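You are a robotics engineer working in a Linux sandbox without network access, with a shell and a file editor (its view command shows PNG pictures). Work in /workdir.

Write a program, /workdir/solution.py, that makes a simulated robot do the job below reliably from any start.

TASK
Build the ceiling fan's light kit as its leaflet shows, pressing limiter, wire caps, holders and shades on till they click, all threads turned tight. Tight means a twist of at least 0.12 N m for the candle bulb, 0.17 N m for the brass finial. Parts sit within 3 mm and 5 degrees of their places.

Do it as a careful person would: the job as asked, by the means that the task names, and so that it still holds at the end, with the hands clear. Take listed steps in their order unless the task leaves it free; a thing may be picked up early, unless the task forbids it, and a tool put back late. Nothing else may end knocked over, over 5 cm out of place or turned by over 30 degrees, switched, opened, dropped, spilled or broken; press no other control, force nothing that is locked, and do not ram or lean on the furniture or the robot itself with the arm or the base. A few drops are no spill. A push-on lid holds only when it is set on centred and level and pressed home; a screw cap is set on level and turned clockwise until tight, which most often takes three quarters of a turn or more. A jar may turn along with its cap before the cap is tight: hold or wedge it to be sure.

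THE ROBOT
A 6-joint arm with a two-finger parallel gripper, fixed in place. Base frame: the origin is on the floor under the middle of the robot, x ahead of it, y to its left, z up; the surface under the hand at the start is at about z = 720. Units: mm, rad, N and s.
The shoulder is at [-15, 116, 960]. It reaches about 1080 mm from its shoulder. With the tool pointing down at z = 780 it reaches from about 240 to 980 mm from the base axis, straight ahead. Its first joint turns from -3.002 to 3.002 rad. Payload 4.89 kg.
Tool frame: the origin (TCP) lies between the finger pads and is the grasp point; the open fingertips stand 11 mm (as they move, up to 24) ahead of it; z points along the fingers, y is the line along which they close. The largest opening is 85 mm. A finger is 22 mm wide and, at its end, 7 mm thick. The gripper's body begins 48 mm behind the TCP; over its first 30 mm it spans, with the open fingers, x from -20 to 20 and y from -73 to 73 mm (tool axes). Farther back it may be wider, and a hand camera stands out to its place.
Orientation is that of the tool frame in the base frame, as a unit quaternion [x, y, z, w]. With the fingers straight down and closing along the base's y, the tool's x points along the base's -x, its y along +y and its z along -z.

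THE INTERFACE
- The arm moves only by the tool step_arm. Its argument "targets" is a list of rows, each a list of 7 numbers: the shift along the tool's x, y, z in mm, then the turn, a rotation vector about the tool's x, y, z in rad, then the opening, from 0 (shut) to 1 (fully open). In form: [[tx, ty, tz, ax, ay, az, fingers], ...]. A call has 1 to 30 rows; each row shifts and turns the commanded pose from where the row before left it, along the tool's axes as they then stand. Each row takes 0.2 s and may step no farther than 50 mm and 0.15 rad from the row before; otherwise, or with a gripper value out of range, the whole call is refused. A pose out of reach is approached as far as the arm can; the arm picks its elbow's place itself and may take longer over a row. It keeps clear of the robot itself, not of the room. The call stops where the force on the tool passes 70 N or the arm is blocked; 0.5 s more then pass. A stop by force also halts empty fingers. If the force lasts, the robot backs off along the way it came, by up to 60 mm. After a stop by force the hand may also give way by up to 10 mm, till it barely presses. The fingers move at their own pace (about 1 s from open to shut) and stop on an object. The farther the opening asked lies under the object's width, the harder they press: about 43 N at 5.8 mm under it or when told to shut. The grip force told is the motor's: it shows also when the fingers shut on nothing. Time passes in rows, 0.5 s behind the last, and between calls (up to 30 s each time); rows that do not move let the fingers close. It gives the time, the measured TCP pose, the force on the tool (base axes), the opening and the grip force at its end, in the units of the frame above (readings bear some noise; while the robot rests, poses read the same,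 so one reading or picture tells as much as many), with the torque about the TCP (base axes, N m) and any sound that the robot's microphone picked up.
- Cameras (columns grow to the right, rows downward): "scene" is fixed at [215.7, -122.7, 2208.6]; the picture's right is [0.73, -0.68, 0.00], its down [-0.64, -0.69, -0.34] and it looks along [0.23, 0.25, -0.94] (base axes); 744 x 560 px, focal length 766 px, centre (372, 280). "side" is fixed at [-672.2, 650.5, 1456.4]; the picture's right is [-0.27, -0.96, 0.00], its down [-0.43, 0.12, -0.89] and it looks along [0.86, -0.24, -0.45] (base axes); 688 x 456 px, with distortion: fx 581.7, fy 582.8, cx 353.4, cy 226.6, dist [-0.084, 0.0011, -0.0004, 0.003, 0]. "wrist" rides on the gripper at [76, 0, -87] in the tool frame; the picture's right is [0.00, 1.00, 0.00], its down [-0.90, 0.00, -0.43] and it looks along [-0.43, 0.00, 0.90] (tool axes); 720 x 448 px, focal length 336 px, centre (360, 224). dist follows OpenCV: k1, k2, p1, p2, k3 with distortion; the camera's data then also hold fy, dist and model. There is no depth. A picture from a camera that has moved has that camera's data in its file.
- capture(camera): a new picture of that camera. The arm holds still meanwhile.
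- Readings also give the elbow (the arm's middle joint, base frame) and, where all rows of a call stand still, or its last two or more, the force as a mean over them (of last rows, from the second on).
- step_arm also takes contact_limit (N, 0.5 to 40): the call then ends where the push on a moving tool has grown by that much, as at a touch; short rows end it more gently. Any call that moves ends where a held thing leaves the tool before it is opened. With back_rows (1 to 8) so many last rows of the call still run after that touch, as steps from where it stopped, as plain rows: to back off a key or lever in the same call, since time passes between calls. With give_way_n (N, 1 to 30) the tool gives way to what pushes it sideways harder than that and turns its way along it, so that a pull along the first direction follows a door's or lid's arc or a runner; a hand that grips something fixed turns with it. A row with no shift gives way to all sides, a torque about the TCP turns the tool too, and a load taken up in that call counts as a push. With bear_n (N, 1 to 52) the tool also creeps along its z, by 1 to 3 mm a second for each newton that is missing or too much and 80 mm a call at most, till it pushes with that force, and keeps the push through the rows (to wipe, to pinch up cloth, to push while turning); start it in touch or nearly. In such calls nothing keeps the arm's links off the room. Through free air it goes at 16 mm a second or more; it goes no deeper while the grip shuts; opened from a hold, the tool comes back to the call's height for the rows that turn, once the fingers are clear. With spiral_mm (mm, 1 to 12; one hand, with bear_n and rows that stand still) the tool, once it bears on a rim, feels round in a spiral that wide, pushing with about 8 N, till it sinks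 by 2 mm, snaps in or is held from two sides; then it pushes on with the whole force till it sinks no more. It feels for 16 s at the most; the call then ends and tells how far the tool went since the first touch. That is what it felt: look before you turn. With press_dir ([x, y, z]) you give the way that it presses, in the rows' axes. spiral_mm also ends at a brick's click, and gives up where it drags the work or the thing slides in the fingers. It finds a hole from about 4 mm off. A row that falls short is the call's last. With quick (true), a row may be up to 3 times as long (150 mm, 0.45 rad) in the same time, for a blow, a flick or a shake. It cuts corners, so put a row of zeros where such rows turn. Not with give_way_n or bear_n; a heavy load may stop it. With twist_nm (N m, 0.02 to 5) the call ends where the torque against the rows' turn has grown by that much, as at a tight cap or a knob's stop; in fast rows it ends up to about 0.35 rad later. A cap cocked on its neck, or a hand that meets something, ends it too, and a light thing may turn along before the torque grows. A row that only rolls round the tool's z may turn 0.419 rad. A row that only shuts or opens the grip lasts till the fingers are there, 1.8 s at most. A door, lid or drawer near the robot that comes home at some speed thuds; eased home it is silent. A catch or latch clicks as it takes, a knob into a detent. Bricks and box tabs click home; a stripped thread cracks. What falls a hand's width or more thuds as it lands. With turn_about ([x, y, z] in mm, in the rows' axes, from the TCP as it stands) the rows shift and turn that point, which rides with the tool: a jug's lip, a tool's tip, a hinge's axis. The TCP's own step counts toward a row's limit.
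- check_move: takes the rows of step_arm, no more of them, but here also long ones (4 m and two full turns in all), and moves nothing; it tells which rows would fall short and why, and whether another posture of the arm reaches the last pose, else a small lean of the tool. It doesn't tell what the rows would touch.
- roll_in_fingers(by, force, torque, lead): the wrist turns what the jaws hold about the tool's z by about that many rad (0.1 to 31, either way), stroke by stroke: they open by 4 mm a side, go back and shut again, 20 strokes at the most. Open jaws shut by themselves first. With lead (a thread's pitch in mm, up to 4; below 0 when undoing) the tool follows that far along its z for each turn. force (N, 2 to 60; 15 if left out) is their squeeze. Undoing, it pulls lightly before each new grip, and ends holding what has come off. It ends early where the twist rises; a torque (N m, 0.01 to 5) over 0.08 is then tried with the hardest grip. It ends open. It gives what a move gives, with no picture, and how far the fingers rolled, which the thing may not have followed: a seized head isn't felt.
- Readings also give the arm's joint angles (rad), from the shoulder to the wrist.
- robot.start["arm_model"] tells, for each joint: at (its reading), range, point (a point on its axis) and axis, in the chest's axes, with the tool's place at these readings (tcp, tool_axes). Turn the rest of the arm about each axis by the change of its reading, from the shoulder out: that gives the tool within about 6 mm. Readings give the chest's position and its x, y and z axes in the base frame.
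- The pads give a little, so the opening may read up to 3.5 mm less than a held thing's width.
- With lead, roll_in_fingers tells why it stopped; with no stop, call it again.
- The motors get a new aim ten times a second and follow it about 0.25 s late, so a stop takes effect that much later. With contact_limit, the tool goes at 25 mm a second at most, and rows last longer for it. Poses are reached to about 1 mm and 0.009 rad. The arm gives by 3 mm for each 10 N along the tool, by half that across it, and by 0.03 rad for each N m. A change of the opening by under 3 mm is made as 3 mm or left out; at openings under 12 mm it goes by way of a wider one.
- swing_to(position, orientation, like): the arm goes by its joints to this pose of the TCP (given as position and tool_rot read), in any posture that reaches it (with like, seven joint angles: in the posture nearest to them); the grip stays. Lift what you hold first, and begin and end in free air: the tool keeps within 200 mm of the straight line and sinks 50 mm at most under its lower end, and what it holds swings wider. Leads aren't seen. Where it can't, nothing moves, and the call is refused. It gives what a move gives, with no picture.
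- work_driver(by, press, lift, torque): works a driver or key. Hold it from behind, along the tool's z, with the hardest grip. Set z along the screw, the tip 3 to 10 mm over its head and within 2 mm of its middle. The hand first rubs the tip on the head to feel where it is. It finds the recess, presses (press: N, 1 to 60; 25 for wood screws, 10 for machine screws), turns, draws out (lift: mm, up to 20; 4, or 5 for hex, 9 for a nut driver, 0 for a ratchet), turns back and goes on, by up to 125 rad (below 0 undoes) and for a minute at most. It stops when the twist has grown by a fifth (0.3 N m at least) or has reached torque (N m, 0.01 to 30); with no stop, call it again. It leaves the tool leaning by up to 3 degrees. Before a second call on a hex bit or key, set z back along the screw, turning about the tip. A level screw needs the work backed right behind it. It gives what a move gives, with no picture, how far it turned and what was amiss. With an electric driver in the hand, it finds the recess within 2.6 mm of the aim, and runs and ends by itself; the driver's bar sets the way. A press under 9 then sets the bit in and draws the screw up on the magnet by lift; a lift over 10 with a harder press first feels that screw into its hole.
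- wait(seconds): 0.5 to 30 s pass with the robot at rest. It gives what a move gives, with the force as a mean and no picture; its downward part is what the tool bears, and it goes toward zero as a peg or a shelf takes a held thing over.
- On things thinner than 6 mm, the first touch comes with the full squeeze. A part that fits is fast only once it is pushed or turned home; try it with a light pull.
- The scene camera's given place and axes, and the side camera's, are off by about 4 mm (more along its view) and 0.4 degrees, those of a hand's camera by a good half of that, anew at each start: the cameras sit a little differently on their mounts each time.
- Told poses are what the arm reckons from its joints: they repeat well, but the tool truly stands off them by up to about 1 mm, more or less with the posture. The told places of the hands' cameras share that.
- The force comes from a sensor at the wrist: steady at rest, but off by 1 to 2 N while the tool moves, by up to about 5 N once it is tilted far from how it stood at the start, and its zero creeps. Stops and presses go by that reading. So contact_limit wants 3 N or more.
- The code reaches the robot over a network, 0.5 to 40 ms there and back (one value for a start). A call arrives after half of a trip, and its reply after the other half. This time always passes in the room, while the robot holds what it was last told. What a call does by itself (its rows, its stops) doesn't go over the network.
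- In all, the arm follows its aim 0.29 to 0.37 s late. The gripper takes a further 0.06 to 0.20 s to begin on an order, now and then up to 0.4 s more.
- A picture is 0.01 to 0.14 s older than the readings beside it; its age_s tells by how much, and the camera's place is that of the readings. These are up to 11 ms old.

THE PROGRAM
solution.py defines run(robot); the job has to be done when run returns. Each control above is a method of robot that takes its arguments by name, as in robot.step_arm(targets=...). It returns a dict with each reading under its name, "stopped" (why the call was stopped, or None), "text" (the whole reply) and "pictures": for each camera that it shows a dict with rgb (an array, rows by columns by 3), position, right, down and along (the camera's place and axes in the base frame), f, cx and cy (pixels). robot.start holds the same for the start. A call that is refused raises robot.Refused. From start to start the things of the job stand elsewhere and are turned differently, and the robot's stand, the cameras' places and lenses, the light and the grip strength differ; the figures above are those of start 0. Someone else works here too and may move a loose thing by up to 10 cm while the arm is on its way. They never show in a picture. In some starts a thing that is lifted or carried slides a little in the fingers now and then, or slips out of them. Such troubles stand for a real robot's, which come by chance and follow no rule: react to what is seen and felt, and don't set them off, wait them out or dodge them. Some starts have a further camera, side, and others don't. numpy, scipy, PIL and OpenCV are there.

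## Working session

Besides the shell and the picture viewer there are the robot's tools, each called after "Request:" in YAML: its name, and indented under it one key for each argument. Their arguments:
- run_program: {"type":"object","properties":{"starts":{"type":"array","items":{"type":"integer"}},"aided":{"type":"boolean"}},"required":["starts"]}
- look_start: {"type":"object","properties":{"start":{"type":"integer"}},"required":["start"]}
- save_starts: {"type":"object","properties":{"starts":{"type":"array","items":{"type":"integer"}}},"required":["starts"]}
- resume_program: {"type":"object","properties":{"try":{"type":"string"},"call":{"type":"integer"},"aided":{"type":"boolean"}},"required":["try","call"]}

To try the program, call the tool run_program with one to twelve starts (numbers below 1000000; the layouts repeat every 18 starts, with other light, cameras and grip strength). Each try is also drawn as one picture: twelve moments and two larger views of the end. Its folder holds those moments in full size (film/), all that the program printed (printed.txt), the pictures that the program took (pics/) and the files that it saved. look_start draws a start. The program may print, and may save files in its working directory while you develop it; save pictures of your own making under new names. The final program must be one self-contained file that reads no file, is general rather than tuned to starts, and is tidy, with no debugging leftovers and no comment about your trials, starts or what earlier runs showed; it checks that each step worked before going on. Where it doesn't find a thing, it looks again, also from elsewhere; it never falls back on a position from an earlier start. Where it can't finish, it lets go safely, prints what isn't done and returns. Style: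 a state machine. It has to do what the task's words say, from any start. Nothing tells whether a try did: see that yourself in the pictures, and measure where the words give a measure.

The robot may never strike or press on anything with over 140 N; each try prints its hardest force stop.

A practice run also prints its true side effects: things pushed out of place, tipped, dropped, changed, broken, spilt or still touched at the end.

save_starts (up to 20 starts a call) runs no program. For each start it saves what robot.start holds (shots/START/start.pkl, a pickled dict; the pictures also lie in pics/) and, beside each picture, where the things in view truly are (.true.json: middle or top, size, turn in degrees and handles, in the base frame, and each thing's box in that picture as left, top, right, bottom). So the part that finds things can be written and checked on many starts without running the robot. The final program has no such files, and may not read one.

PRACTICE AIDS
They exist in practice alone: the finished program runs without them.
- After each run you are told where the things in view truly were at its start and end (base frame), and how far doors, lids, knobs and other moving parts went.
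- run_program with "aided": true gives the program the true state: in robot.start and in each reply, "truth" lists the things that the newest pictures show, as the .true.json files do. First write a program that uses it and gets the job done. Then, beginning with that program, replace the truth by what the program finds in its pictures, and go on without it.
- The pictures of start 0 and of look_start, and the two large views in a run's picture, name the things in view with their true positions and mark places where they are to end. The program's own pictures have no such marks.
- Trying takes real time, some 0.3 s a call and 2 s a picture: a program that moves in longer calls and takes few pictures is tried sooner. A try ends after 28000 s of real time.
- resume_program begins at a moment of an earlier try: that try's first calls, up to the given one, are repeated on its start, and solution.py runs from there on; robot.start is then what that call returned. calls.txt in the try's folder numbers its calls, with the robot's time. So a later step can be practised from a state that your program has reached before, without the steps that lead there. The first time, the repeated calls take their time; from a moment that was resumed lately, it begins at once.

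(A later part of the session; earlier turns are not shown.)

Request:
run_program:
  starts: [14,16,3,7,9,12]
  aided: true

```text
start 14: the program ran to its end; ended at 362 s after 200 calls; force stops 0; side effects: none; picture: runs/044_start14/film.png
truly, at the start (base frame, mm): fan light fitter middle [703.0, 190.0, 791.0], turned 67.0 degrees; hub cover middle [897.0, -23.0, 747.0], turned -45.0 degrees; shade holder middle [558.0, 68.0, 730.0], turned -127.0 degrees; candle bulb middle [1021.0, 34.0, 738.0], turned 73.0 degrees; glass shade middle [401.0, 573.0, 768.0], turned -97.0 degrees; shade holder middle [1026.0, -102.0, 730.0], turned -80.0 degrees; candle bulb middle [792.0, -144.0, 738.0], turned 143.0 degrees; glass shade middle [522.0, 327.0, 768.0], turned 40.0 degrees; shade holder middle [945.0, -219.0, 730.0], turned -136.0 degrees; candle bulb middle [673.0, -93.0, 738.0], turned -111.0 degrees; glass shade middle [395.0, 230.0, 768.0], turned -35.0 degrees; shade holder middle [786.0, -203.0, 730.0], turned 144.0 degrees; candle bulb middle [879.0, -271.0, 738.0], turned -22.0 degrees; glass shade middle [248.0, 364.0, 768.0], turned 116.0 degrees; wire cap middle [626.0, 35.0, 727.0], turned -44.0 degrees; wire cap middle [585.0, -16.0, 727.0], turned -101.0 degrees
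truly, at the end (base frame, mm): fan light fitter middle [703.0, 190.0, 791.0], turned 67.0 degrees; hub cover middle [897.0, -23.0, 747.0], turned -45.0 degrees; shade holder middle [558.0, 68.0, 730.0], turned -127.0 degrees; candle bulb middle [1021.0, 34.0, 738.0], turned 73.0 degrees; glass shade middle [401.0, 573.0, 768.0], turned -97.0 degrees; shade holder middle [1026.0, -102.0, 730.0], turned -80.0 degrees; candle bulb middle [792.0, -144.0, 738.0], turned 143.0 degrees; glass shade middle [522.0, 327.0, 768.0], turned 40.0 degrees; shade holder middle [945.0, -219.0, 730.0], turned -136.0 degrees; candle bulb middle [673.0, -93.0, 738.0], turned -111.0 degrees; glass shade middle [395.0, 230.0, 768.0], turned -35.0 degrees; shade holder middle [786.0, -203.0, 730.0], turned 144.0 degrees; candle bulb middle [879.0, -271.0, 738.0], turned -22.0 degrees; glass shade middle [248.0, 364.0, 768.0], turned 116.0 degrees; wire cap middle [626.0, 35.0, 727.0], turned -44.0 degrees; wire cap middle [585.0, -16.0, 727.0], turned -101.0 degrees
limiter: the part slipped out of the fingers
limiter: the part slipped out of the fingers
limiter: it did not click
limiter: it did not click
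limiter: it did not click
limiter: it did not click
limiter: it did not click
limiter: it did not click
limiter: it did not click
dev stop

start 16: the program ran to its end; ended at 308 s after 145 calls; force stops 0; side effects: none; picture: runs/044_start16/film.png
truly, at the start (base frame, mm): fan light fitter middle [559.0, 347.0, 791.0], turned -45.0 degrees; hub cover middle [872.0, 321.0, 747.0], turned -66.0 degrees; shade holder middle [575.0, 155.0, 730.0], turned -37.0 degrees; candle bulb middle [895.0, -118.0, 738.0], turned 10.0 degrees; glass shade middle [282.0, 699.0, 768.0], turned 11.0 degrees; shade holder middle [630.0, 77.0, 730.0], turned 1.0 degrees; candle bulb middle [822.0, 106.0, 736.0], turned 31.0 degrees; glass shade middle [412.0, 597.0, 768.0], turned 143.0 degrees; shade holder middle [718.0, 38.0, 730.0], turned -41.0 degrees; candle bulb middle [695.0, 462.0, 738.0], turned 43.0 degrees; glass shade middle [346.0, 404.0, 768.0], turned 123.0 degrees; shade holder middle [940.0, 33.0, 730.0], turned -136.0 degrees; candle bulb middle [962.0, 211.0, 738.0], turned -166.0 degrees; glass shade middle [183.0, 547.0, 768.0], turned -22.0 degrees; wire cap middle [488.0, 479.0, 727.0], turned 137.0 degrees; wire cap middle [440.0, 470.0, 727.0], turned 35.0 degrees
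truly, at the end (base frame, mm): fan light fitter middle [559.0, 347.0, 791.0], turned -45.0 degrees; hub cover middle [872.0, 321.0, 747.0], turned -66.0 degrees; shade holder middle [575.0, 155.0, 730.0], turned -37.0 degrees; candle bulb middle [895.0, -118.0, 738.0], turned 10.0 degrees; glass shade middle [282.0, 699.0, 768.0], turned 11.0 degrees; shade holder middle [630.0, 77.0, 730.0], turned 1.0 degrees; candle bulb middle [821.0, 100.0, 736.0], turned 49.0 degrees; glass shade middle [412.0, 597.0, 768.0], turned 143.0 degrees; shade holder middle [718.0, 38.0, 730.0], turned -41.0 degrees; candle bulb middle [695.0, 462.0, 738.0], turned 43.0 degrees; glass shade middle [346.0, 404.0, 768.0], turned 123.0 degrees; shade holder middle [940.0, 33.0, 730.0], turned -136.0 degrees; candle bulb middle [962.0, 211.0, 738.0], turned -166.0 degrees; glass shade middle [183.0, 547.0, 768.0], turned -22.0 degrees; wire cap middle [488.0, 479.0, 727.0], turned 137.0 degrees; wire cap middle [440.0, 470.0, 727.0], turned 35.0 degrees
limiter: the part slipped out of the fingers
limiter: the part slipped out of the fingers
limiter: the fingers did not close on the limiter
limiter: the fingers did not close on the limiter
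limiter: the fingers did not close on the limiter
limiter: the fingers did not close on the limiter
limiter: the fingers did not close on the limiter
limiter: the fingers did not close on the limiter
limiter: the fingers did not close on the limiter
dev stop

start 3: the program ran to its end; ended at 542 s after 326 calls; force stops 0; side effects: lk limiter is still touched; picture: runs/044_start3/film.png
truly, at the start (base frame, mm): fan light fitter middle [523.0, 241.0, 791.0], turned -45.0 degrees; hub cover middle [876.0, 252.0, 747.0], turned 152.0 degrees; shade holder middle [549.0, 56.0, 730.0], turned -51.0 degrees; candle bulb middle [666.0, 332.0, 738.0], turned -159.0 degrees; glass shade middle [380.0, 609.0, 768.0], turned -58.0 degrees; shade holder middle [601.0, -15.0, 730.0], turned -44.0 degrees; candle bulb middle [735.0, 252.0, 738.0], turned -127.0 degrees; glass shade middle [502.0, 463.0, 768.0], turned -44.0 degrees; shade holder middle [706.0, -120.0, 730.0], turned 111.0 degrees; candle bulb middle [774.0, -182.0, 738.0], turned -131.0 degrees; glass shade middle [370.0, 396.0, 768.0], turned -44.0 degrees; shade holder middle [806.0, 110.0, 730.0], turned -19.0 degrees; candle bulb middle [852.0, -106.0, 738.0], turned 96.0 degrees; glass shade middle [189.0, 543.0, 768.0], turned 119.0 degrees; wire cap middle [285.0, 283.0, 727.0], turned 31.0 degrees; wire cap middle [465.0, 112.0, 727.0], turned 121.0 degrees
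truly, at the end (base frame, mm): fan light fitter middle [523.0, 241.0, 791.0], turned -45.0 degrees; hub cover middle [876.0, 252.0, 747.0], turned 152.0 degrees; shade holder middle [549.0, 56.0, 730.0], turned -51.0 degrees; candle bulb middle [666.0, 332.0, 738.0], turned -159.0 degrees; glass shade middle [380.0, 609.0, 768.0], turned -58.0 degrees; shade holder middle [601.0, -15.0, 730.0], turned -44.0 degrees; candle bulb middle [735.0, 252.0, 738.0], turned -127.0 degrees; glass shade middle [502.0, 463.0, 768.0], turned -44.0 degrees; shade holder middle [706.0, -120.0, 730.0], turned 111.0 degrees; candle bulb middle [774.0, -182.0, 738.0], turned -131.0 degrees; glass shade middle [370.0, 396.0, 768.0], turned -44.0 degrees; shade holder middle [806.0, 110.0, 730.0], turned -19.0 degrees; candle bulb middle [852.0, -106.0, 738.0], turned 96.0 degrees; glass shade middle [189.0, 543.0, 768.0], turned 119.0 degrees; wire cap middle [285.0, 283.0, 727.0], turned 31.0 degrees; wire cap middle [465.0, 112.0, 727.0], turned 121.0 degrees
limiter: the part slipped out of the fingers
limiter: the part slipped out of the fingers
limiter: it does not go into its seat
limiter: it does not go into its seat
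limiter: it does not go into its seat
limiter: it does not go into its seat
limiter: it does not go into its seat
limiter: it does not go into its seat
limiter: it does not go into its seat
dev stop

start 7: the program ran to its end; ended at 488 s after 277 calls; force stops 0; side effects: lk limiter is still touched; picture: runs/044_start7/film.png
truly, at the start (base frame, mm): fan light fitter middle [507.0, 310.0, 791.0], turned -46.0 degrees; hub cover middle [792.0, 141.0, 747.0], turned -44.0 degrees; shade holder middle [545.0, 114.0, 730.0], turned 140.0 degrees; candle bulb middle [649.0, 437.0, 738.0], turned 44.0 degrees; glass shade middle [226.0, 633.0, 768.0], turned 72.0 degrees; shade holder middle [637.0, 27.0, 730.0], turned 75.0 degrees; candle bulb middle [725.0, 293.0, 738.0], turned 122.0 degrees; glass shade middle [398.0, 483.0, 768.0], turned 40.0 degrees; shade holder middle [866.0, 286.0, 730.0], turned 17.0 degrees; candle bulb middle [820.0, 44.0, 738.0], turned -131.0 degrees; glass shade middle [295.0, 391.0, 768.0], turned 41.0 degrees; shade holder middle [834.0, -55.0, 730.0], turned 55.0 degrees; candle bulb middle [927.0, 111.0, 738.0], turned 76.0 degrees; glass shade middle [165.0, 491.0, 768.0], turned -134.0 degrees; wire cap middle [668.0, 365.0, 727.0], turned 42.0 degrees; wire cap middle [495.0, 545.0, 727.0], turned 123.0 degrees
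truly, at the end (base frame, mm): fan light fitter middle [506.0, 311.0, 791.0], turned -46.0 degrees; hub cover middle [792.0, 141.0, 747.0], turned -44.0 degrees; shade holder middle [545.0, 114.0, 730.0], turned 140.0 degrees; candle bulb middle [649.0, 437.0, 738.0], turned 44.0 degrees; glass shade middle [226.0, 633.0, 768.0], turned 72.0 degrees; shade holder middle [637.0, 27.0, 730.0], turned 75.0 degrees; candle bulb middle [725.0, 293.0, 738.0], turned 122.0 degrees; glass shade middle [398.0, 483.0, 768.0], turned 40.0 degrees; shade holder middle [866.0, 286.0, 730.0], turned 17.0 degrees; candle bulb middle [820.0, 44.0, 738.0], turned -131.0 degrees; glass shade middle [295.0, 391.0, 768.0], turned 41.0 degrees; shade holder middle [834.0, -55.0, 730.0], turned 55.0 degrees; candle bulb middle [927.0, 111.0, 738.0], turned 76.0 degrees; glass shade middle [165.0, 491.0, 768.0], turned -134.0 degrees; wire cap middle [668.0, 365.0, 727.0], turned 42.0 degrees; wire cap middle [495.0, 545.0, 727.0], turned 123.0 degrees
limiter: the part slipped out of the fingers
limiter: the part slipped out of the fingers
limiter: it does not go into its seat
limiter: it does not go into its seat
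limiter: it does not go into its seat
limiter: it does not go into its seat
limiter: it does not go into its seat
limiter: it does not go into its seat
limiter: it does not go into its seat
dev stop

start 9: the program ran to its end; ended at 481 s after 223 calls; force stops 0; side effects: none; picture: runs/044_start9/film.png
truly, at the start (base frame, mm): fan light fitter middle [629.0, 276.0, 791.0], turned -45.0 degrees; hub cover middle [901.0, 103.0, 747.0], turned -47.0 degrees; shade holder middle [658.0, 92.0, 730.0], turned -45.0 degrees; candle bulb middle [1083.0, -41.0, 738.0], turned -99.0 degrees; glass shade middle [442.0, 621.0, 768.0], turned 37.0 degrees; shade holder middle [737.0, -18.0, 730.0], turned 136.0 degrees; candle bulb middle [944.0, -4.0, 738.0], turned 45.0 degrees; glass shade middle [534.0, 472.0, 768.0], turned -152.0 degrees; shade holder middle [823.0, -104.0, 730.0], turned 169.0 degrees; candle bulb middle [577.0, 124.0, 738.0], turned -18.0 degrees; glass shade middle [415.0, 369.0, 768.0], turned -48.0 degrees; shade holder middle [947.0, -165.0, 730.0], turned 153.0 degrees; candle bulb middle [812.0, 245.0, 738.0], turned 75.0 degrees; glass shade middle [299.0, 515.0, 768.0], turned -61.0 degrees; wire cap middle [706.0, 391.0, 727.0], turned -74.0 degrees; wire cap middle [684.0, 445.0, 727.0], turned 29.0 degrees
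truly, at the end (base frame, mm): 
limiter: the part slipped out of the fingers
wire cap: the part slipped out of the fingers
wire cap: the part slipped out of the fingers
Not done: wire cap, cover, finial

start 12: the program ran to its end; ended at 763 s after 301 calls; force stops 0; side effects: none; picture: runs/044_start12/film.png
truly, at the start (base frame, mm): fan light fitter middle [594.0, 311.0, 791.0], turned -45.0 degrees; hub cover middle [909.0, 350.0, 747.0], turned -153.0 degrees; shade holder middle [630.0, 111.0, 730.0], turned -46.0 degrees; candle bulb middle [907.0, -79.0, 738.0], turned 95.0 degrees; glass shade middle [470.0, 744.0, 768.0], turned 131.0 degrees; shade holder middle [697.0, 25.0, 730.0], turned 48.0 degrees; candle bulb middle [698.0, 400.0, 738.0], turned -50.0 degrees; glass shade middle [487.0, 536.0, 768.0], turned -125.0 degrees; shade holder middle [794.0, -38.0, 730.0], turned -124.0 degrees; candle bulb middle [844.0, 258.0, 738.0], turned -32.0 degrees; glass shade middle [390.0, 366.0, 768.0], turned 156.0 degrees; shade holder middle [1055.0, 56.0, 730.0], turned -165.0 degrees; candle bulb middle [983.0, 198.0, 738.0], turned 139.0 degrees; glass shade middle [260.0, 675.0, 768.0], turned -53.0 degrees; wire cap middle [441.0, 458.0, 727.0], turned -41.0 degrees; wire cap middle [573.0, 138.0, 727.0], turned 118.0 degrees
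truly, at the end (base frame, mm): fan light fitter middle [595.0, 311.0, 791.0], turned -45.0 degrees; hub cover middle [595.0, 311.0, 821.0], turned -150.0 degrees; shade holder middle [630.0, 111.0, 730.0], turned -46.0 degrees; candle bulb middle [907.0, -79.0, 738.0], turned 95.0 degrees; glass shade middle [470.0, 744.0, 768.0], turned 131.0 degrees; shade holder middle [697.0, 25.0, 730.0], turned 48.0 degrees; candle bulb middle [698.0, 400.0, 738.0], turned -50.0 degrees; glass shade middle [487.0, 536.0, 768.0], turned -125.0 degrees; shade holder middle [794.0, -38.0, 730.0], turned -124.0 degrees; candle bulb middle [844.0, 258.0, 738.0], turned -32.0 degrees; glass shade middle [312.0, 454.0, 768.0], turned 171.0 degrees; shade holder middle [1055.0, 56.0, 730.0], turned -165.0 degrees; candle bulb middle [983.0, 198.0, 738.0], turned 139.0 degrees; glass shade middle [260.0, 675.0, 768.0], turned -53.0 degrees; wire cap middle [567.0, 312.0, 807.0], turned -34.0 degrees; wire cap middle [594.0, 339.0, 807.0], turned -64.0 degrees
wire cap: the part slipped out of the fingers
wire cap: the part slipped out of the fingers
cover: the part slipped out of the fingers
The light kit is built.
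```

```bash
cd /workdir; ls runs | tail -20; cat dev/lg.sh; cat build.sh
```

```text
041_start8
041_start9
042_start11
042_start13
042_start14
042_start15
042_start16
042_start17
042_start19
042_start23
043_start15
043_start2
043_start5
043_start8
044_start12
044_start14
044_start16
044_start3
044_start7
044_start9
#!/bin/bash
# compact log: lg.sh run [from] [to]
cat /workdir/runs/$1*/log.txt | sed -n "${2:-1},${3:-9999}p" | grep -vE "CHOOSE|contact_limit" | sed -E 's/ real [0-9]+s//; s/origin moved \(tool axes\) //; s/scores \[ *([0-9]+)[ 0-9]*\]/s\1/; s/ +/ /g; s/\[ /[/g; s/ \]/]/g; s/step_arm //; s/truth-est/te/; s/-0\.([] ])/0\1/g; s/^\[[0-9]+s (c[0-9]+ p[0-9]+)\]/\1/; s/expected middle/exp/' | cut -c1-${W:-170}
#!/bin/bash
# build.sh            -> final program
# build.sh dev [state.pkl] [extra.py] -> with logging (and a saved state to resume from)
cd /workdir; cat src/*.py > solution.py
if [ "$1" = dev ]; then
  cat dev/debug.py >> solution.py
  if [ -n "$2" ] && [ "$2" != - ]; then python3 -c "
import sys,re; f=sys.argv[1]; print('RESUME='+repr(open(f,'rb').read())); print('RESUME_CALL='+re.search(r'state_(\d+)',f).group(1))" $2 >> solution.py; fi
  if [ -n "$3" ]; then cat $3 >> solution.py; fi
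fi
python3 -m py_compile solution.py && wc -l solution.py
```

```bash
cd /workdir; wc -l src/*; cat src/70_job.py
```

```text
   220 src/10_frames.py
   165 src/20_shapes.py
   188 src/25_kit.py
   214 src/30_vision.py
   132 src/35_search.py
   194 src/40_world.py
   347 src/50_planner.py
   243 src/60_operator.py
   419 src/70_job.py
  2122 total


# --------------------------------------------------------------------------------------- state machine

MOST_SETBACKS, MOST_PLANS = 8, 20


@dataclass(eq=False)
class Seat:
    """One step of the leaflet: a part of this kind at this place on the fitter."""
    kind: Kind
    place: np.ndarray
    part: Thing = None
    slant: np.ndarray = field(default_factory=lambda: np.zeros(3))
    fixed: bool = False
    done: bool = False
    clicks: int = 0
    plans: int = 0
    misses: int = 0
    pushes: int = 0
    setbacks: int = 0

    @property
    def askew(self):
        """Whether the part has to be pushed level before it can be pressed on."""
        return isinstance(self.kind.fixing, Snap) and self.kind.fixing.rim and norm(self.slant) > 5 * DEG


class Job(Operator):
    """The states of the job. Each does one step and returns the next state."""

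    def __init__(self, robot):
        super().__init__(robot)
        self.seats = []
        self.seat = Seat(FITTER, np.zeros(3))
        self.part = self.goal = self.seat_pose = None
        self.jams = 0

    def run(self):
        state = self.survey
        while state:
            try:
                state = state()
            except (Setback, self.robot.Refused) as trouble:
                print(f"{self.seat.kind.name}: {trouble}")
                self.seat.setbacks += 1
                state = self.recover if self.seat.setbacks <= MOST_SETBACKS + 3 else self.report

    # ---- finding things

    def scan(self, shift):
        """Takes pictures all over the part of the table that the arm reaches."""
        table, views = self.world.table, []
        for row, depth in enumerate((110 + shift, 370 + shift)):
            for along in np.arange(-2, 3)[::(-1) ** row] * 240 + shift:
                target = apply(table.pose, np.array([along, depth - table.half[1], 0]))
                angles = [(tilt * DEG, bearing(-target) + shift / 150) for tilt in (13, 20, 27, 34, 41, 48)]
                if self.go_to_look(target, 440, angles):
                    views.append(self.picture())
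        return views

    def circle_fitter(self):
        """Takes close pictures of the fitter from all sides."""
        target, front, views = self.world.fitter.place[:3, 3] + UP * 75, bearing(-self.world.table.pose[:3, 1]), []
        for azimuth, tilt in ((0, 40), (-70, 20), (-130, 38), (-170, 15), (130, 15), (80, 40), (0, 5)):
            angles = [(share * tilt * DEG, front + (azimuth + turn) * DEG) for share in (1, 0.6) for turn in (0, 20, -20)]
            if any(self.go_to_look(target, distance, angles) for distance in (260, 300, 350)):
                views.append(self.picture())
        return views

    def survey(self):
        """Finds the fitter, calibrates the wrist camera on it, and then finds all else."""
        world, table = self.world, self.world.table
        world.things = []
        views = self.scan(shift=40 * self.seat.setbacks % 130)
        self.calibration.table_tint = table.tint(views)
        world.search((LEAFLET, FITTER), [Patches(view, table) for view in views], most_views=1)
        if world.missing(FITTER):
            raise Setback("it is not to be seen")
        close = self.circle_fitter()
        if len(close) < 4:
            raise Setback("it cannot be seen from enough sides")
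        table.pose[2, 3] = calibrate(close, FITTER.pieces, world.fitter.place)[2, 3]
        world.things = []
        world.search(SEARCH_ORDER, [Patches(view, table) for view in views + close])
        if world.missing(FITTER):
            raise Setback("it is no longer where it was seen")
        fitter = world.fitter.place
        self.seats = [Seat(kind, place) for kind in BUILD_ORDER
                      for place in sorted(kind.mount.places, key=lambda place: -norm(apply(fitter, place)[:2]))]
        return self.search

    def search(self):
        """Looks for lost things round their last places, and for what is still missing all over the table."""
        world = self.world
        for thing in [thing for thing in world.things if thing.lost]:
            self.look_round(thing)
        for shift in (0, 110):
            if any(world.missing(kind) > 0 for kind in (FITTER, self.seat.kind)) or not self.seat.plans \
                    and any(world.missing(kind) > 0 for kind in SEARCH_ORDER):
                world.search_again(SEARCH_ORDER, [world.review(view) for view in self.scan(shift)])
        if world.fitter.lost:
            raise Setback("the fitter is not to be seen")
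        world.things = [thing for thing in world.things if not thing.lost]
        if not (world.held or self.seat.part or world.all(self.seat.kind)):
            self.seat.setbacks += MOST_SETBACKS // 2
            raise Setback("it is not to be seen")
        return self.carry if world.held else self.choose

    def look_round(self, thing):
        """Looks from several sides at the place where a lost thing was last."""
        patches = []
        for turn, tilt in ((0, 13), (80, 22), (-80, 22), (0, 40), (150, 15), (-110, 35), (110, 35)):
            angles = [((tilt + more) * DEG, bearing(-thing.middle) + turn * DEG) for more in (0, 10, 20, 30)]
            if thing.lost and self.go_to_look(thing.place[:3, 3], 430, angles):
                patches.append(self.look())
                if thing.lost and self.fell_on_seat(thing, patches[-1]):
                    return
                self.world.search_again([thing.kind], patches)

    def fell_on_seat(self, thing, patch):
        """Finds out whether a part that slipped out of the fingers has fallen onto its seat; if so, it is left there."""
        seat, fitter = self.seat, self.world.fitter
        if thing is not self.dropped or thing.kind is not seat.kind or seat.part or fitter.lost:
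            return False
        fit, screens = self.fit_on_seat(patch.view, Thing(seat.kind, frame()))
        if fit.score < SURE_SCORE or not self.on_seat(fit) \
                or patch.share(seat.kind.colour, placed(seat.kind.pieces, fit.pose), screens) < LEAST_SHARE:
            return False
        seat.part, seat.fixed = Thing(seat.kind, frame()), not seat.kind.fixing
        self.note_part(fit)
        fitter.parts.append(seat.part)
        self.world.things.remove(thing)
        return True

    # ---- moving parts

    def choose(self):
        """Decides on the next step, and on the part and the grasp for it."""
        if all(seat.done for seat in self.seats):
            return self.inspect
        self.seat = seat = next(seat for seat in self.seats if not seat.done)
        if seat.plans >= MOST_PLANS:
            return self.give_up
        if not seat.plans:
            seat.clicks = self.arm.clicks
        seat.plans += 1
        if seat.part and not self.world.fitter.lost:
            if seat.fixed:
                return self.check
            return self.screw if isinstance(seat.kind.fixing, Thread) else self.level if seat.askew else self.snap
        if any(thing.lost for thing in self.world.things) or not self.world.all(seat.kind):
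            return self.search
        self.part, self.grasp, self.goal = next_move(self.world, self.arm.aim, seat.kind, seat.place)
        return self.fetch

    def fetch(self):
        """Comes down to the part in two stages, looking at it before each, and takes it."""
        part, grasp, rest = self.part, self.grasp, self.part.rest
        planned = self.planner().pick_pose(part, grasp)
        lead_in = -planned[:3, 2] * LEAD_IN
        self.travel(self.planner().hover(shifted(planned, lead_in)))
        for close in (False, True):
            if close:
                self.arm.grip(grasp.opening)
                self.creep(shifted(self.planner().pick_pose(part, grasp), lead_in))
            self.look(part)
            tool = self.planner().pick_pose(part, grasp)
            change = difference(planned, tool)
            if part.lost or part.rest is not rest or norm(change[:3]) > 12 or norm(change[3:]) > 0.3 \
                    or self.planner(part).room_to_take(tool, grasp, part.kind) < -1:
                self.withdraw()
                return self.choose
        if grasp.push is not None:
            self.push_out(part, grasp)
            return self.choose
        self.take(part, grasp)
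        self.jams = 0
        return self.carry

    def carry(self):
        """Brings the part over its seat, and on down to just above it."""
        kind, mount = self.seat.kind, self.seat.kind.mount
        self.seat_pose = self.planner().seating(kind, self.grasp, self.seat.place) if self.goal == "seat" else None
        if self.seat_pose is None:
            return self.park
        planned = self.over_seat()
        self.travel(self.planner().hover(planned, self.load))
        self.look_at_fitter()
        self.check_way_to_seat(planned)
        self.travel(self.planner().hover(self.over_seat(), self.load))
        self.creep(self.over_seat())
        return self.insert

    def over_seat(self):
        """The pose of the tool with the part just clear over its seat."""
        return shifted(self.world.fitter.place @ self.seat_pose @ self.grasp.tool, UP * self.seat.kind.mount.clear)

    def check_way_to_seat(self, planned):
        kind, over, rise = self.seat.kind, self.over_seat(), UP * self.seat.kind.mount.clear
        if norm(difference(planned, over)[:3]) > 25 \
                or self.planner().access(shifted(over, -rise), self.grasp, kind, rise) < -2:
            raise Setback("the way to the seat is not as planned")

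    def park(self):
        """Puts the part down at a free place."""
        part, handy = self.world.held, self.goal != "aside"
        new = self.planner().parking(part, self.grasp, handy) or self.planner().parking(part, self.grasp, False)
        if not new:
            raise Setback("there is no place to put the part down")
        self.travel(self.planner().hover(shifted(new.pose @ self.grasp.tool, UP * LIFT), self.load))
        self.look()
        tool = new.pose @ self.grasp.tool
        if self.planner().access(tool, self.grasp, part.kind) < -2 \
                or distances(self.planner().pieces, apply(new.pose, part.kind.outline), 10).min() < 8:
            raise Setback("the place to put the part down is no longer free")
        self.creep(shifted(tool, UP * 12))
        if self.feel(shifted(tool, -UP * 2)) > 9:
            raise Setback("the part met something on its way down")
        self.world.things.append(new)
        self.release()
        return self.choose

    def insert(self):
        """Lines the part up with its seat by sight, and lowers it until it rests there."""
        seat, mount, fitter = self.seat, self.seat.kind.mount, self.world.fitter
        for _ in range(3):
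            planned = self.arm.aim
            self.look_at_fitter()
            self.check_way_to_seat(planned)
            change = difference(planned, self.over_seat())
            self.run_through(between(planned, self.over_seat(), 5, 0.05))
            if norm(change[:3]) < 1.5 and norm(change[3:]) < 0.03:
                break
        at_rest = shifted(self.over_seat(), -UP * mount.clear)
        if not self.lower(at_rest, mount):
            self.jams += 1
            self.goal = "seat" if self.jams < 3 else "handy"
            raise Setback("it does not go into its seat")
        if isinstance(seat.kind.fixing, Snap) and seat.kind.fixing.held:
            self.press(seat.clicks, at_rest[2, 3] - (mount.rest - mount.home) - 3)
        seat.part, seat.fixed = Thing(seat.kind, self.seat_pose), not seat.kind.fixing or self.arm.clicks > seat.clicks
        fitter.parts.append(seat.part)
        self.release()
        return self.choose

    # ---- fastening

    def come_over(self, point, opening, closed, spare=0.0):
        """Brings the upright hand over the part on its seat. Returns the pose that puts the fingertips at this point,
        which is given from the part's foot along the fitter's axes."""
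        def tool():
            return fitter.place @ shifted(on_part, seat.part.place[:3, 3])

        seat, fitter = self.seat, self.world.fitter
        planned = self.planner(seat.part).from_above(apply(fitter.place, seat.part.place[:3, 3] + point), opening, closed, spare)
        on_part = shifted(inverse(fitter.place) @ planned, -seat.part.place[:3, 3])
        if seat.misses:
            self.look_from_aside()
            self.find_part()
            self.travel(self.planner().hover(planned))
            self.look_at_fitter()
        else:
            self.travel(self.planner().hover(planned))
            self.find_part()
        if norm(difference(planned, tool())[:2]) > 15:
            raise Setback("the fitter is not where it was")
        top = max(seat.kind.height + 30 * norm(seat.slant), seat.kind.mount.entry - seat.part.place[2, 3])
        above = UP * (top - point[2] + 12)
        self.arm.grip(opening)
        self.creep(shifted(tool(), above))
        self.look_at_fitter()
        self.arm.go(shifted(tool(), above))
        return tool()

    def fit_on_seat(self, view, part):
        """The best fit of the part on its seat, and the pieces that may hide it there."""
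        def best_fit(tilts):
            guesses = [fitter.place @ frame(seat.place + UP * z, spin(tilt) @ part.place[:3, :3])
                       for z in np.arange(mount.home, mount.rest + mount.binds, 3.5) for tilt in tilts]
            return max((fit_pose([view], seat.kind.pieces, guess, ON_SEAT, screens) for guess in guesses), key=score_of)

        seat, fitter, mount = self.seat, self.world.fitter, self.seat.kind.mount
        screens = self.world.screens(fitter) + fitter.without(part).pieces
        fit = best_fit([np.zeros(3)])
        if fit.score < (LEAST_SCORE if seat.fixed else SURE_SCORE):
            askew = best_fit([heading(turn) * tilt * DEG for turn in all_round(8) for tilt in (8, 16)])
            fit = askew if askew.score > fit.score + 0.1 else fit
        return fit, screens

    def on_seat(self, fit):
        foot = apply(inverse(self.world.fitter.place), fit.pose[:3, 3])
        return fit.score > LEAST_SCORE and fit.count >= 12 and norm((foot - self.seat.place)[:2]) < 4

    def note_part(self, fit):
        """Notes how high the part stands on its seat, and how it leans. Returns its pose on the fitter."""
        seat, pose = self.seat, inverse(self.world.fitter.place) @ fit.pose
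        seat.part.place = frame(seat.place + UP * pose[2, 3], seat.part.place[:3, :3])
        seat.slant, seat.misses = pose[:3, 2] * (1, 1, 0), 0
        return pose

    def find_part(self):
        """Makes sure that the part is on its seat. Returns its pose on the fitter."""
        seat = self.seat
        fit = self.fit_on_seat(self.look_at_fitter().view, seat.part)[0]
        if self.on_seat(fit):
            return self.note_part(fit)
        if fit.count < 12:
            raise Setback("its seat is hidden")
        seat.misses += 1
        if seat.misses < 3:
            raise Setback("it is not to be seen on its seat")
        self.world.fitter.parts.remove(seat.part)
        seat.part, seat.slant, seat.misses = None, np.zeros(3), 0
        raise Setback("it is not on its seat")

    def look_from_aside(self):
        """Takes the camera to where it sees the part on its seat at a slant, each time from another side."""
        target = apply(self.world.fitter.place, self.seat.part.middle)
        azimuth = bearing(-target) + ((self.seat.setbacks + 1) % 3 - 1) * 55 * DEG
        self.go_to_look(target, 280, [(tilt * DEG, azimuth) for tilt in (38, 28, 18, 8)])

    def snap(self):
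        """Presses the part on with the fingertips until it clicks."""
        seat, snap = self.seat, self.seat.kind.fixing
        tool = self.come_over(unit(seat.place) * snap.aside + UP * snap.top, snap.opening, snap.opening)
        if seat.askew:
            self.withdraw()
            return self.choose
        if self.feel(shifted(tool, -UP * 5)) > 10 + seat.kind.height - snap.top:
            raise Setback("it stands too high to be pressed on")
        seat.fixed = self.press(seat.clicks, tool[2, 3] - (seat.part.place[2, 3] - seat.kind.mount.home) - 14)
        self.leave(UP * LIFT * 1.4)
        if not seat.fixed:
            raise Setback("it did not click")
        return self.check

    def level(self):
        """Pushes down the high side of a part that hangs askew."""
        seat, rim, slant = self.seat, self.seat.kind.fixing.rim, self.seat.slant
        tool = self.come_over(UP * seat.kind.height - unit(slant) * rim, 0, 0)
        if seat.askew and slant @ seat.slant > 0:
            self.feel(tool)
            height, push = self.arm.pose[2, 3], min(1.5 * rim * norm(seat.slant) + 2.5 * seat.pushes, 17)
            self.move(between(self.arm.aim, shifted(self.arm.pose, -UP * push), 2), rest=3)
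            self.ease_off()
            seat.pushes = seat.pushes + 1 if self.arm.pose[2, 3] > height - 2 else 0
        self.leave(UP * LIFT)
        seat.fixed = self.arm.clicks > seat.clicks
        self.arm.grip(FULL_OPENING)
        self.find_part()
        return self.choose

    def screw(self):
        """Screws the part on and turns it tight."""
        kind, thread = self.seat.kind, self.seat.kind.fixing
        tool = self.come_over(UP * thread.tips, kind.grip.width + PLAY + 3, kind.grip.width, spare=2.0)
        if self.feel(tool, step=2.5) > 3:
            raise Setback("the fingers met something on their way round it")
        travel = kind.mount.rest - kind.mount.home
        self.seat.fixed = self.run_in(thread, travel / thread.pitch + 2.5) and self.tighten(thread)
        self.arm.grip(kind.grip.width + PLAY + 3)
        self.leave(UP * LIFT)
        if not self.seat.fixed:
            raise Setback("it is not tight")
        return self.check

    def check(self):
        """Looks whether the part sits at its place."""
        seat = self.seat
        home = seat.place + UP * seat.kind.mount.home
        target = apply(self.world.fitter.place, seat.part.middle)
        if seat.setbacks or norm((self.arm.pose[:3, 3] - target)[:2]) > 40:
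            self.look_from_aside()
        self.arm.grip(FULL_OPENING)
        pose = self.find_part()
        if norm(pose[:3, 3] - home) > 3.5 or angle_between(pose[:3, 2], UP) > 5 * DEG:
            seat.fixed = not seat.kind.fixing
            raise Setback("it does not sit at its place")
        seat.part.place, seat.done = frame(home, seat.part.place[:3, :3]), True
        return self.choose

    # ---- trouble and the end

    def withdraw(self):
        """Backs off to where the hand can travel."""
        if self.planner().rise_needed(self.arm.aim, self.load) > 0:
            self.leave(UP * LIFT * 2 if self.world.held else -self.arm.aim[:3, 2] * LEAD_IN)

    def recover(self):
        self.withdraw()
        if self.seat.setbacks > MOST_SETBACKS:
            return self.give_up
        if not self.seats:
            return self.survey
        if self.world.held:
            return self.search if self.world.fitter.lost else self.carry
        return self.choose

    def give_up(self):
        if self.world.held:
            self.goal = "aside"
            self.park()
        return self.report

    def inspect(self):
        """Leaves the hand clear above the finished kit."""
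        target = self.world.fitter.place[:3, 3] + UP * 120
        self.go_to_look(target, 380, [(tilt * DEG, bearing(-target)) for tilt in (25, 13)])
        self.look(self.world.fitter)
        return self.report

    def report(self):
        undone = [seat.kind.name for seat in self.seats if not seat.done] if self.seats else ["all of the kit"]
        print("Not done: " + ", ".join(undone) if undone else "The light kit is built.")


def run(robot):
    Job(robot).run()
```

```bash
cd /workdir; for s in 9 14 16 3 7 12; do echo "=== $s"; cat runs/044_start$s/printed.txt | cut -c1-150 | head -30; done
```

```text
=== 9
limiter: the part slipped out of the fingers
wire cap: the part slipped out of the fingers
wire cap: the part slipped out of the fingers
Not done: wire cap, cover, finial
=== 14
limiter: the part slipped out of the fingers
limiter: the part slipped out of the fingers
limiter: it did not click
limiter: it did not click
limiter: it did not click
limiter: it did not click
limiter: it did not click
limiter: it did not click
limiter: it did not click
dev stop
=== 16
limiter: the part slipped out of the fingers
limiter: the part slipped out of the fingers
limiter: the fingers did not close on the limiter
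limiter: the fingers did not close on the limiter
limiter: the fingers did not close on the limiter
limiter: the fingers did not close on the limiter
limiter: the fingers did not close on the limiter
limiter: the fingers did not close on the limiter
limiter: the fingers did not close on the limiter
dev stop
=== 3
limiter: the part slipped out of the fingers
limiter: the part slipped out of the fingers
limiter: it does not go into its seat
limiter: it does not go into its seat
limiter: it does not go into its seat
limiter: it does not go into its seat
limiter: it does not go into its seat
limiter: it does not go into its seat
limiter: it does not go into its seat
dev stop
=== 7
limiter: the part slipped out of the fingers
limiter: the part slipped out of the fingers
limiter: it does not go into its seat
limiter: it does not go into its seat
limiter: it does not go into its seat
limiter: it does not go into its seat
limiter: it does not go into its seat
limiter: it does not go into its seat
limiter: it does not go into its seat
dev stop
=== 12
wire cap: the part slipped out of the fingers
wire cap: the part slipped out of the fingers
cover: the part slipped out of the fingers
The light kit is built.
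```

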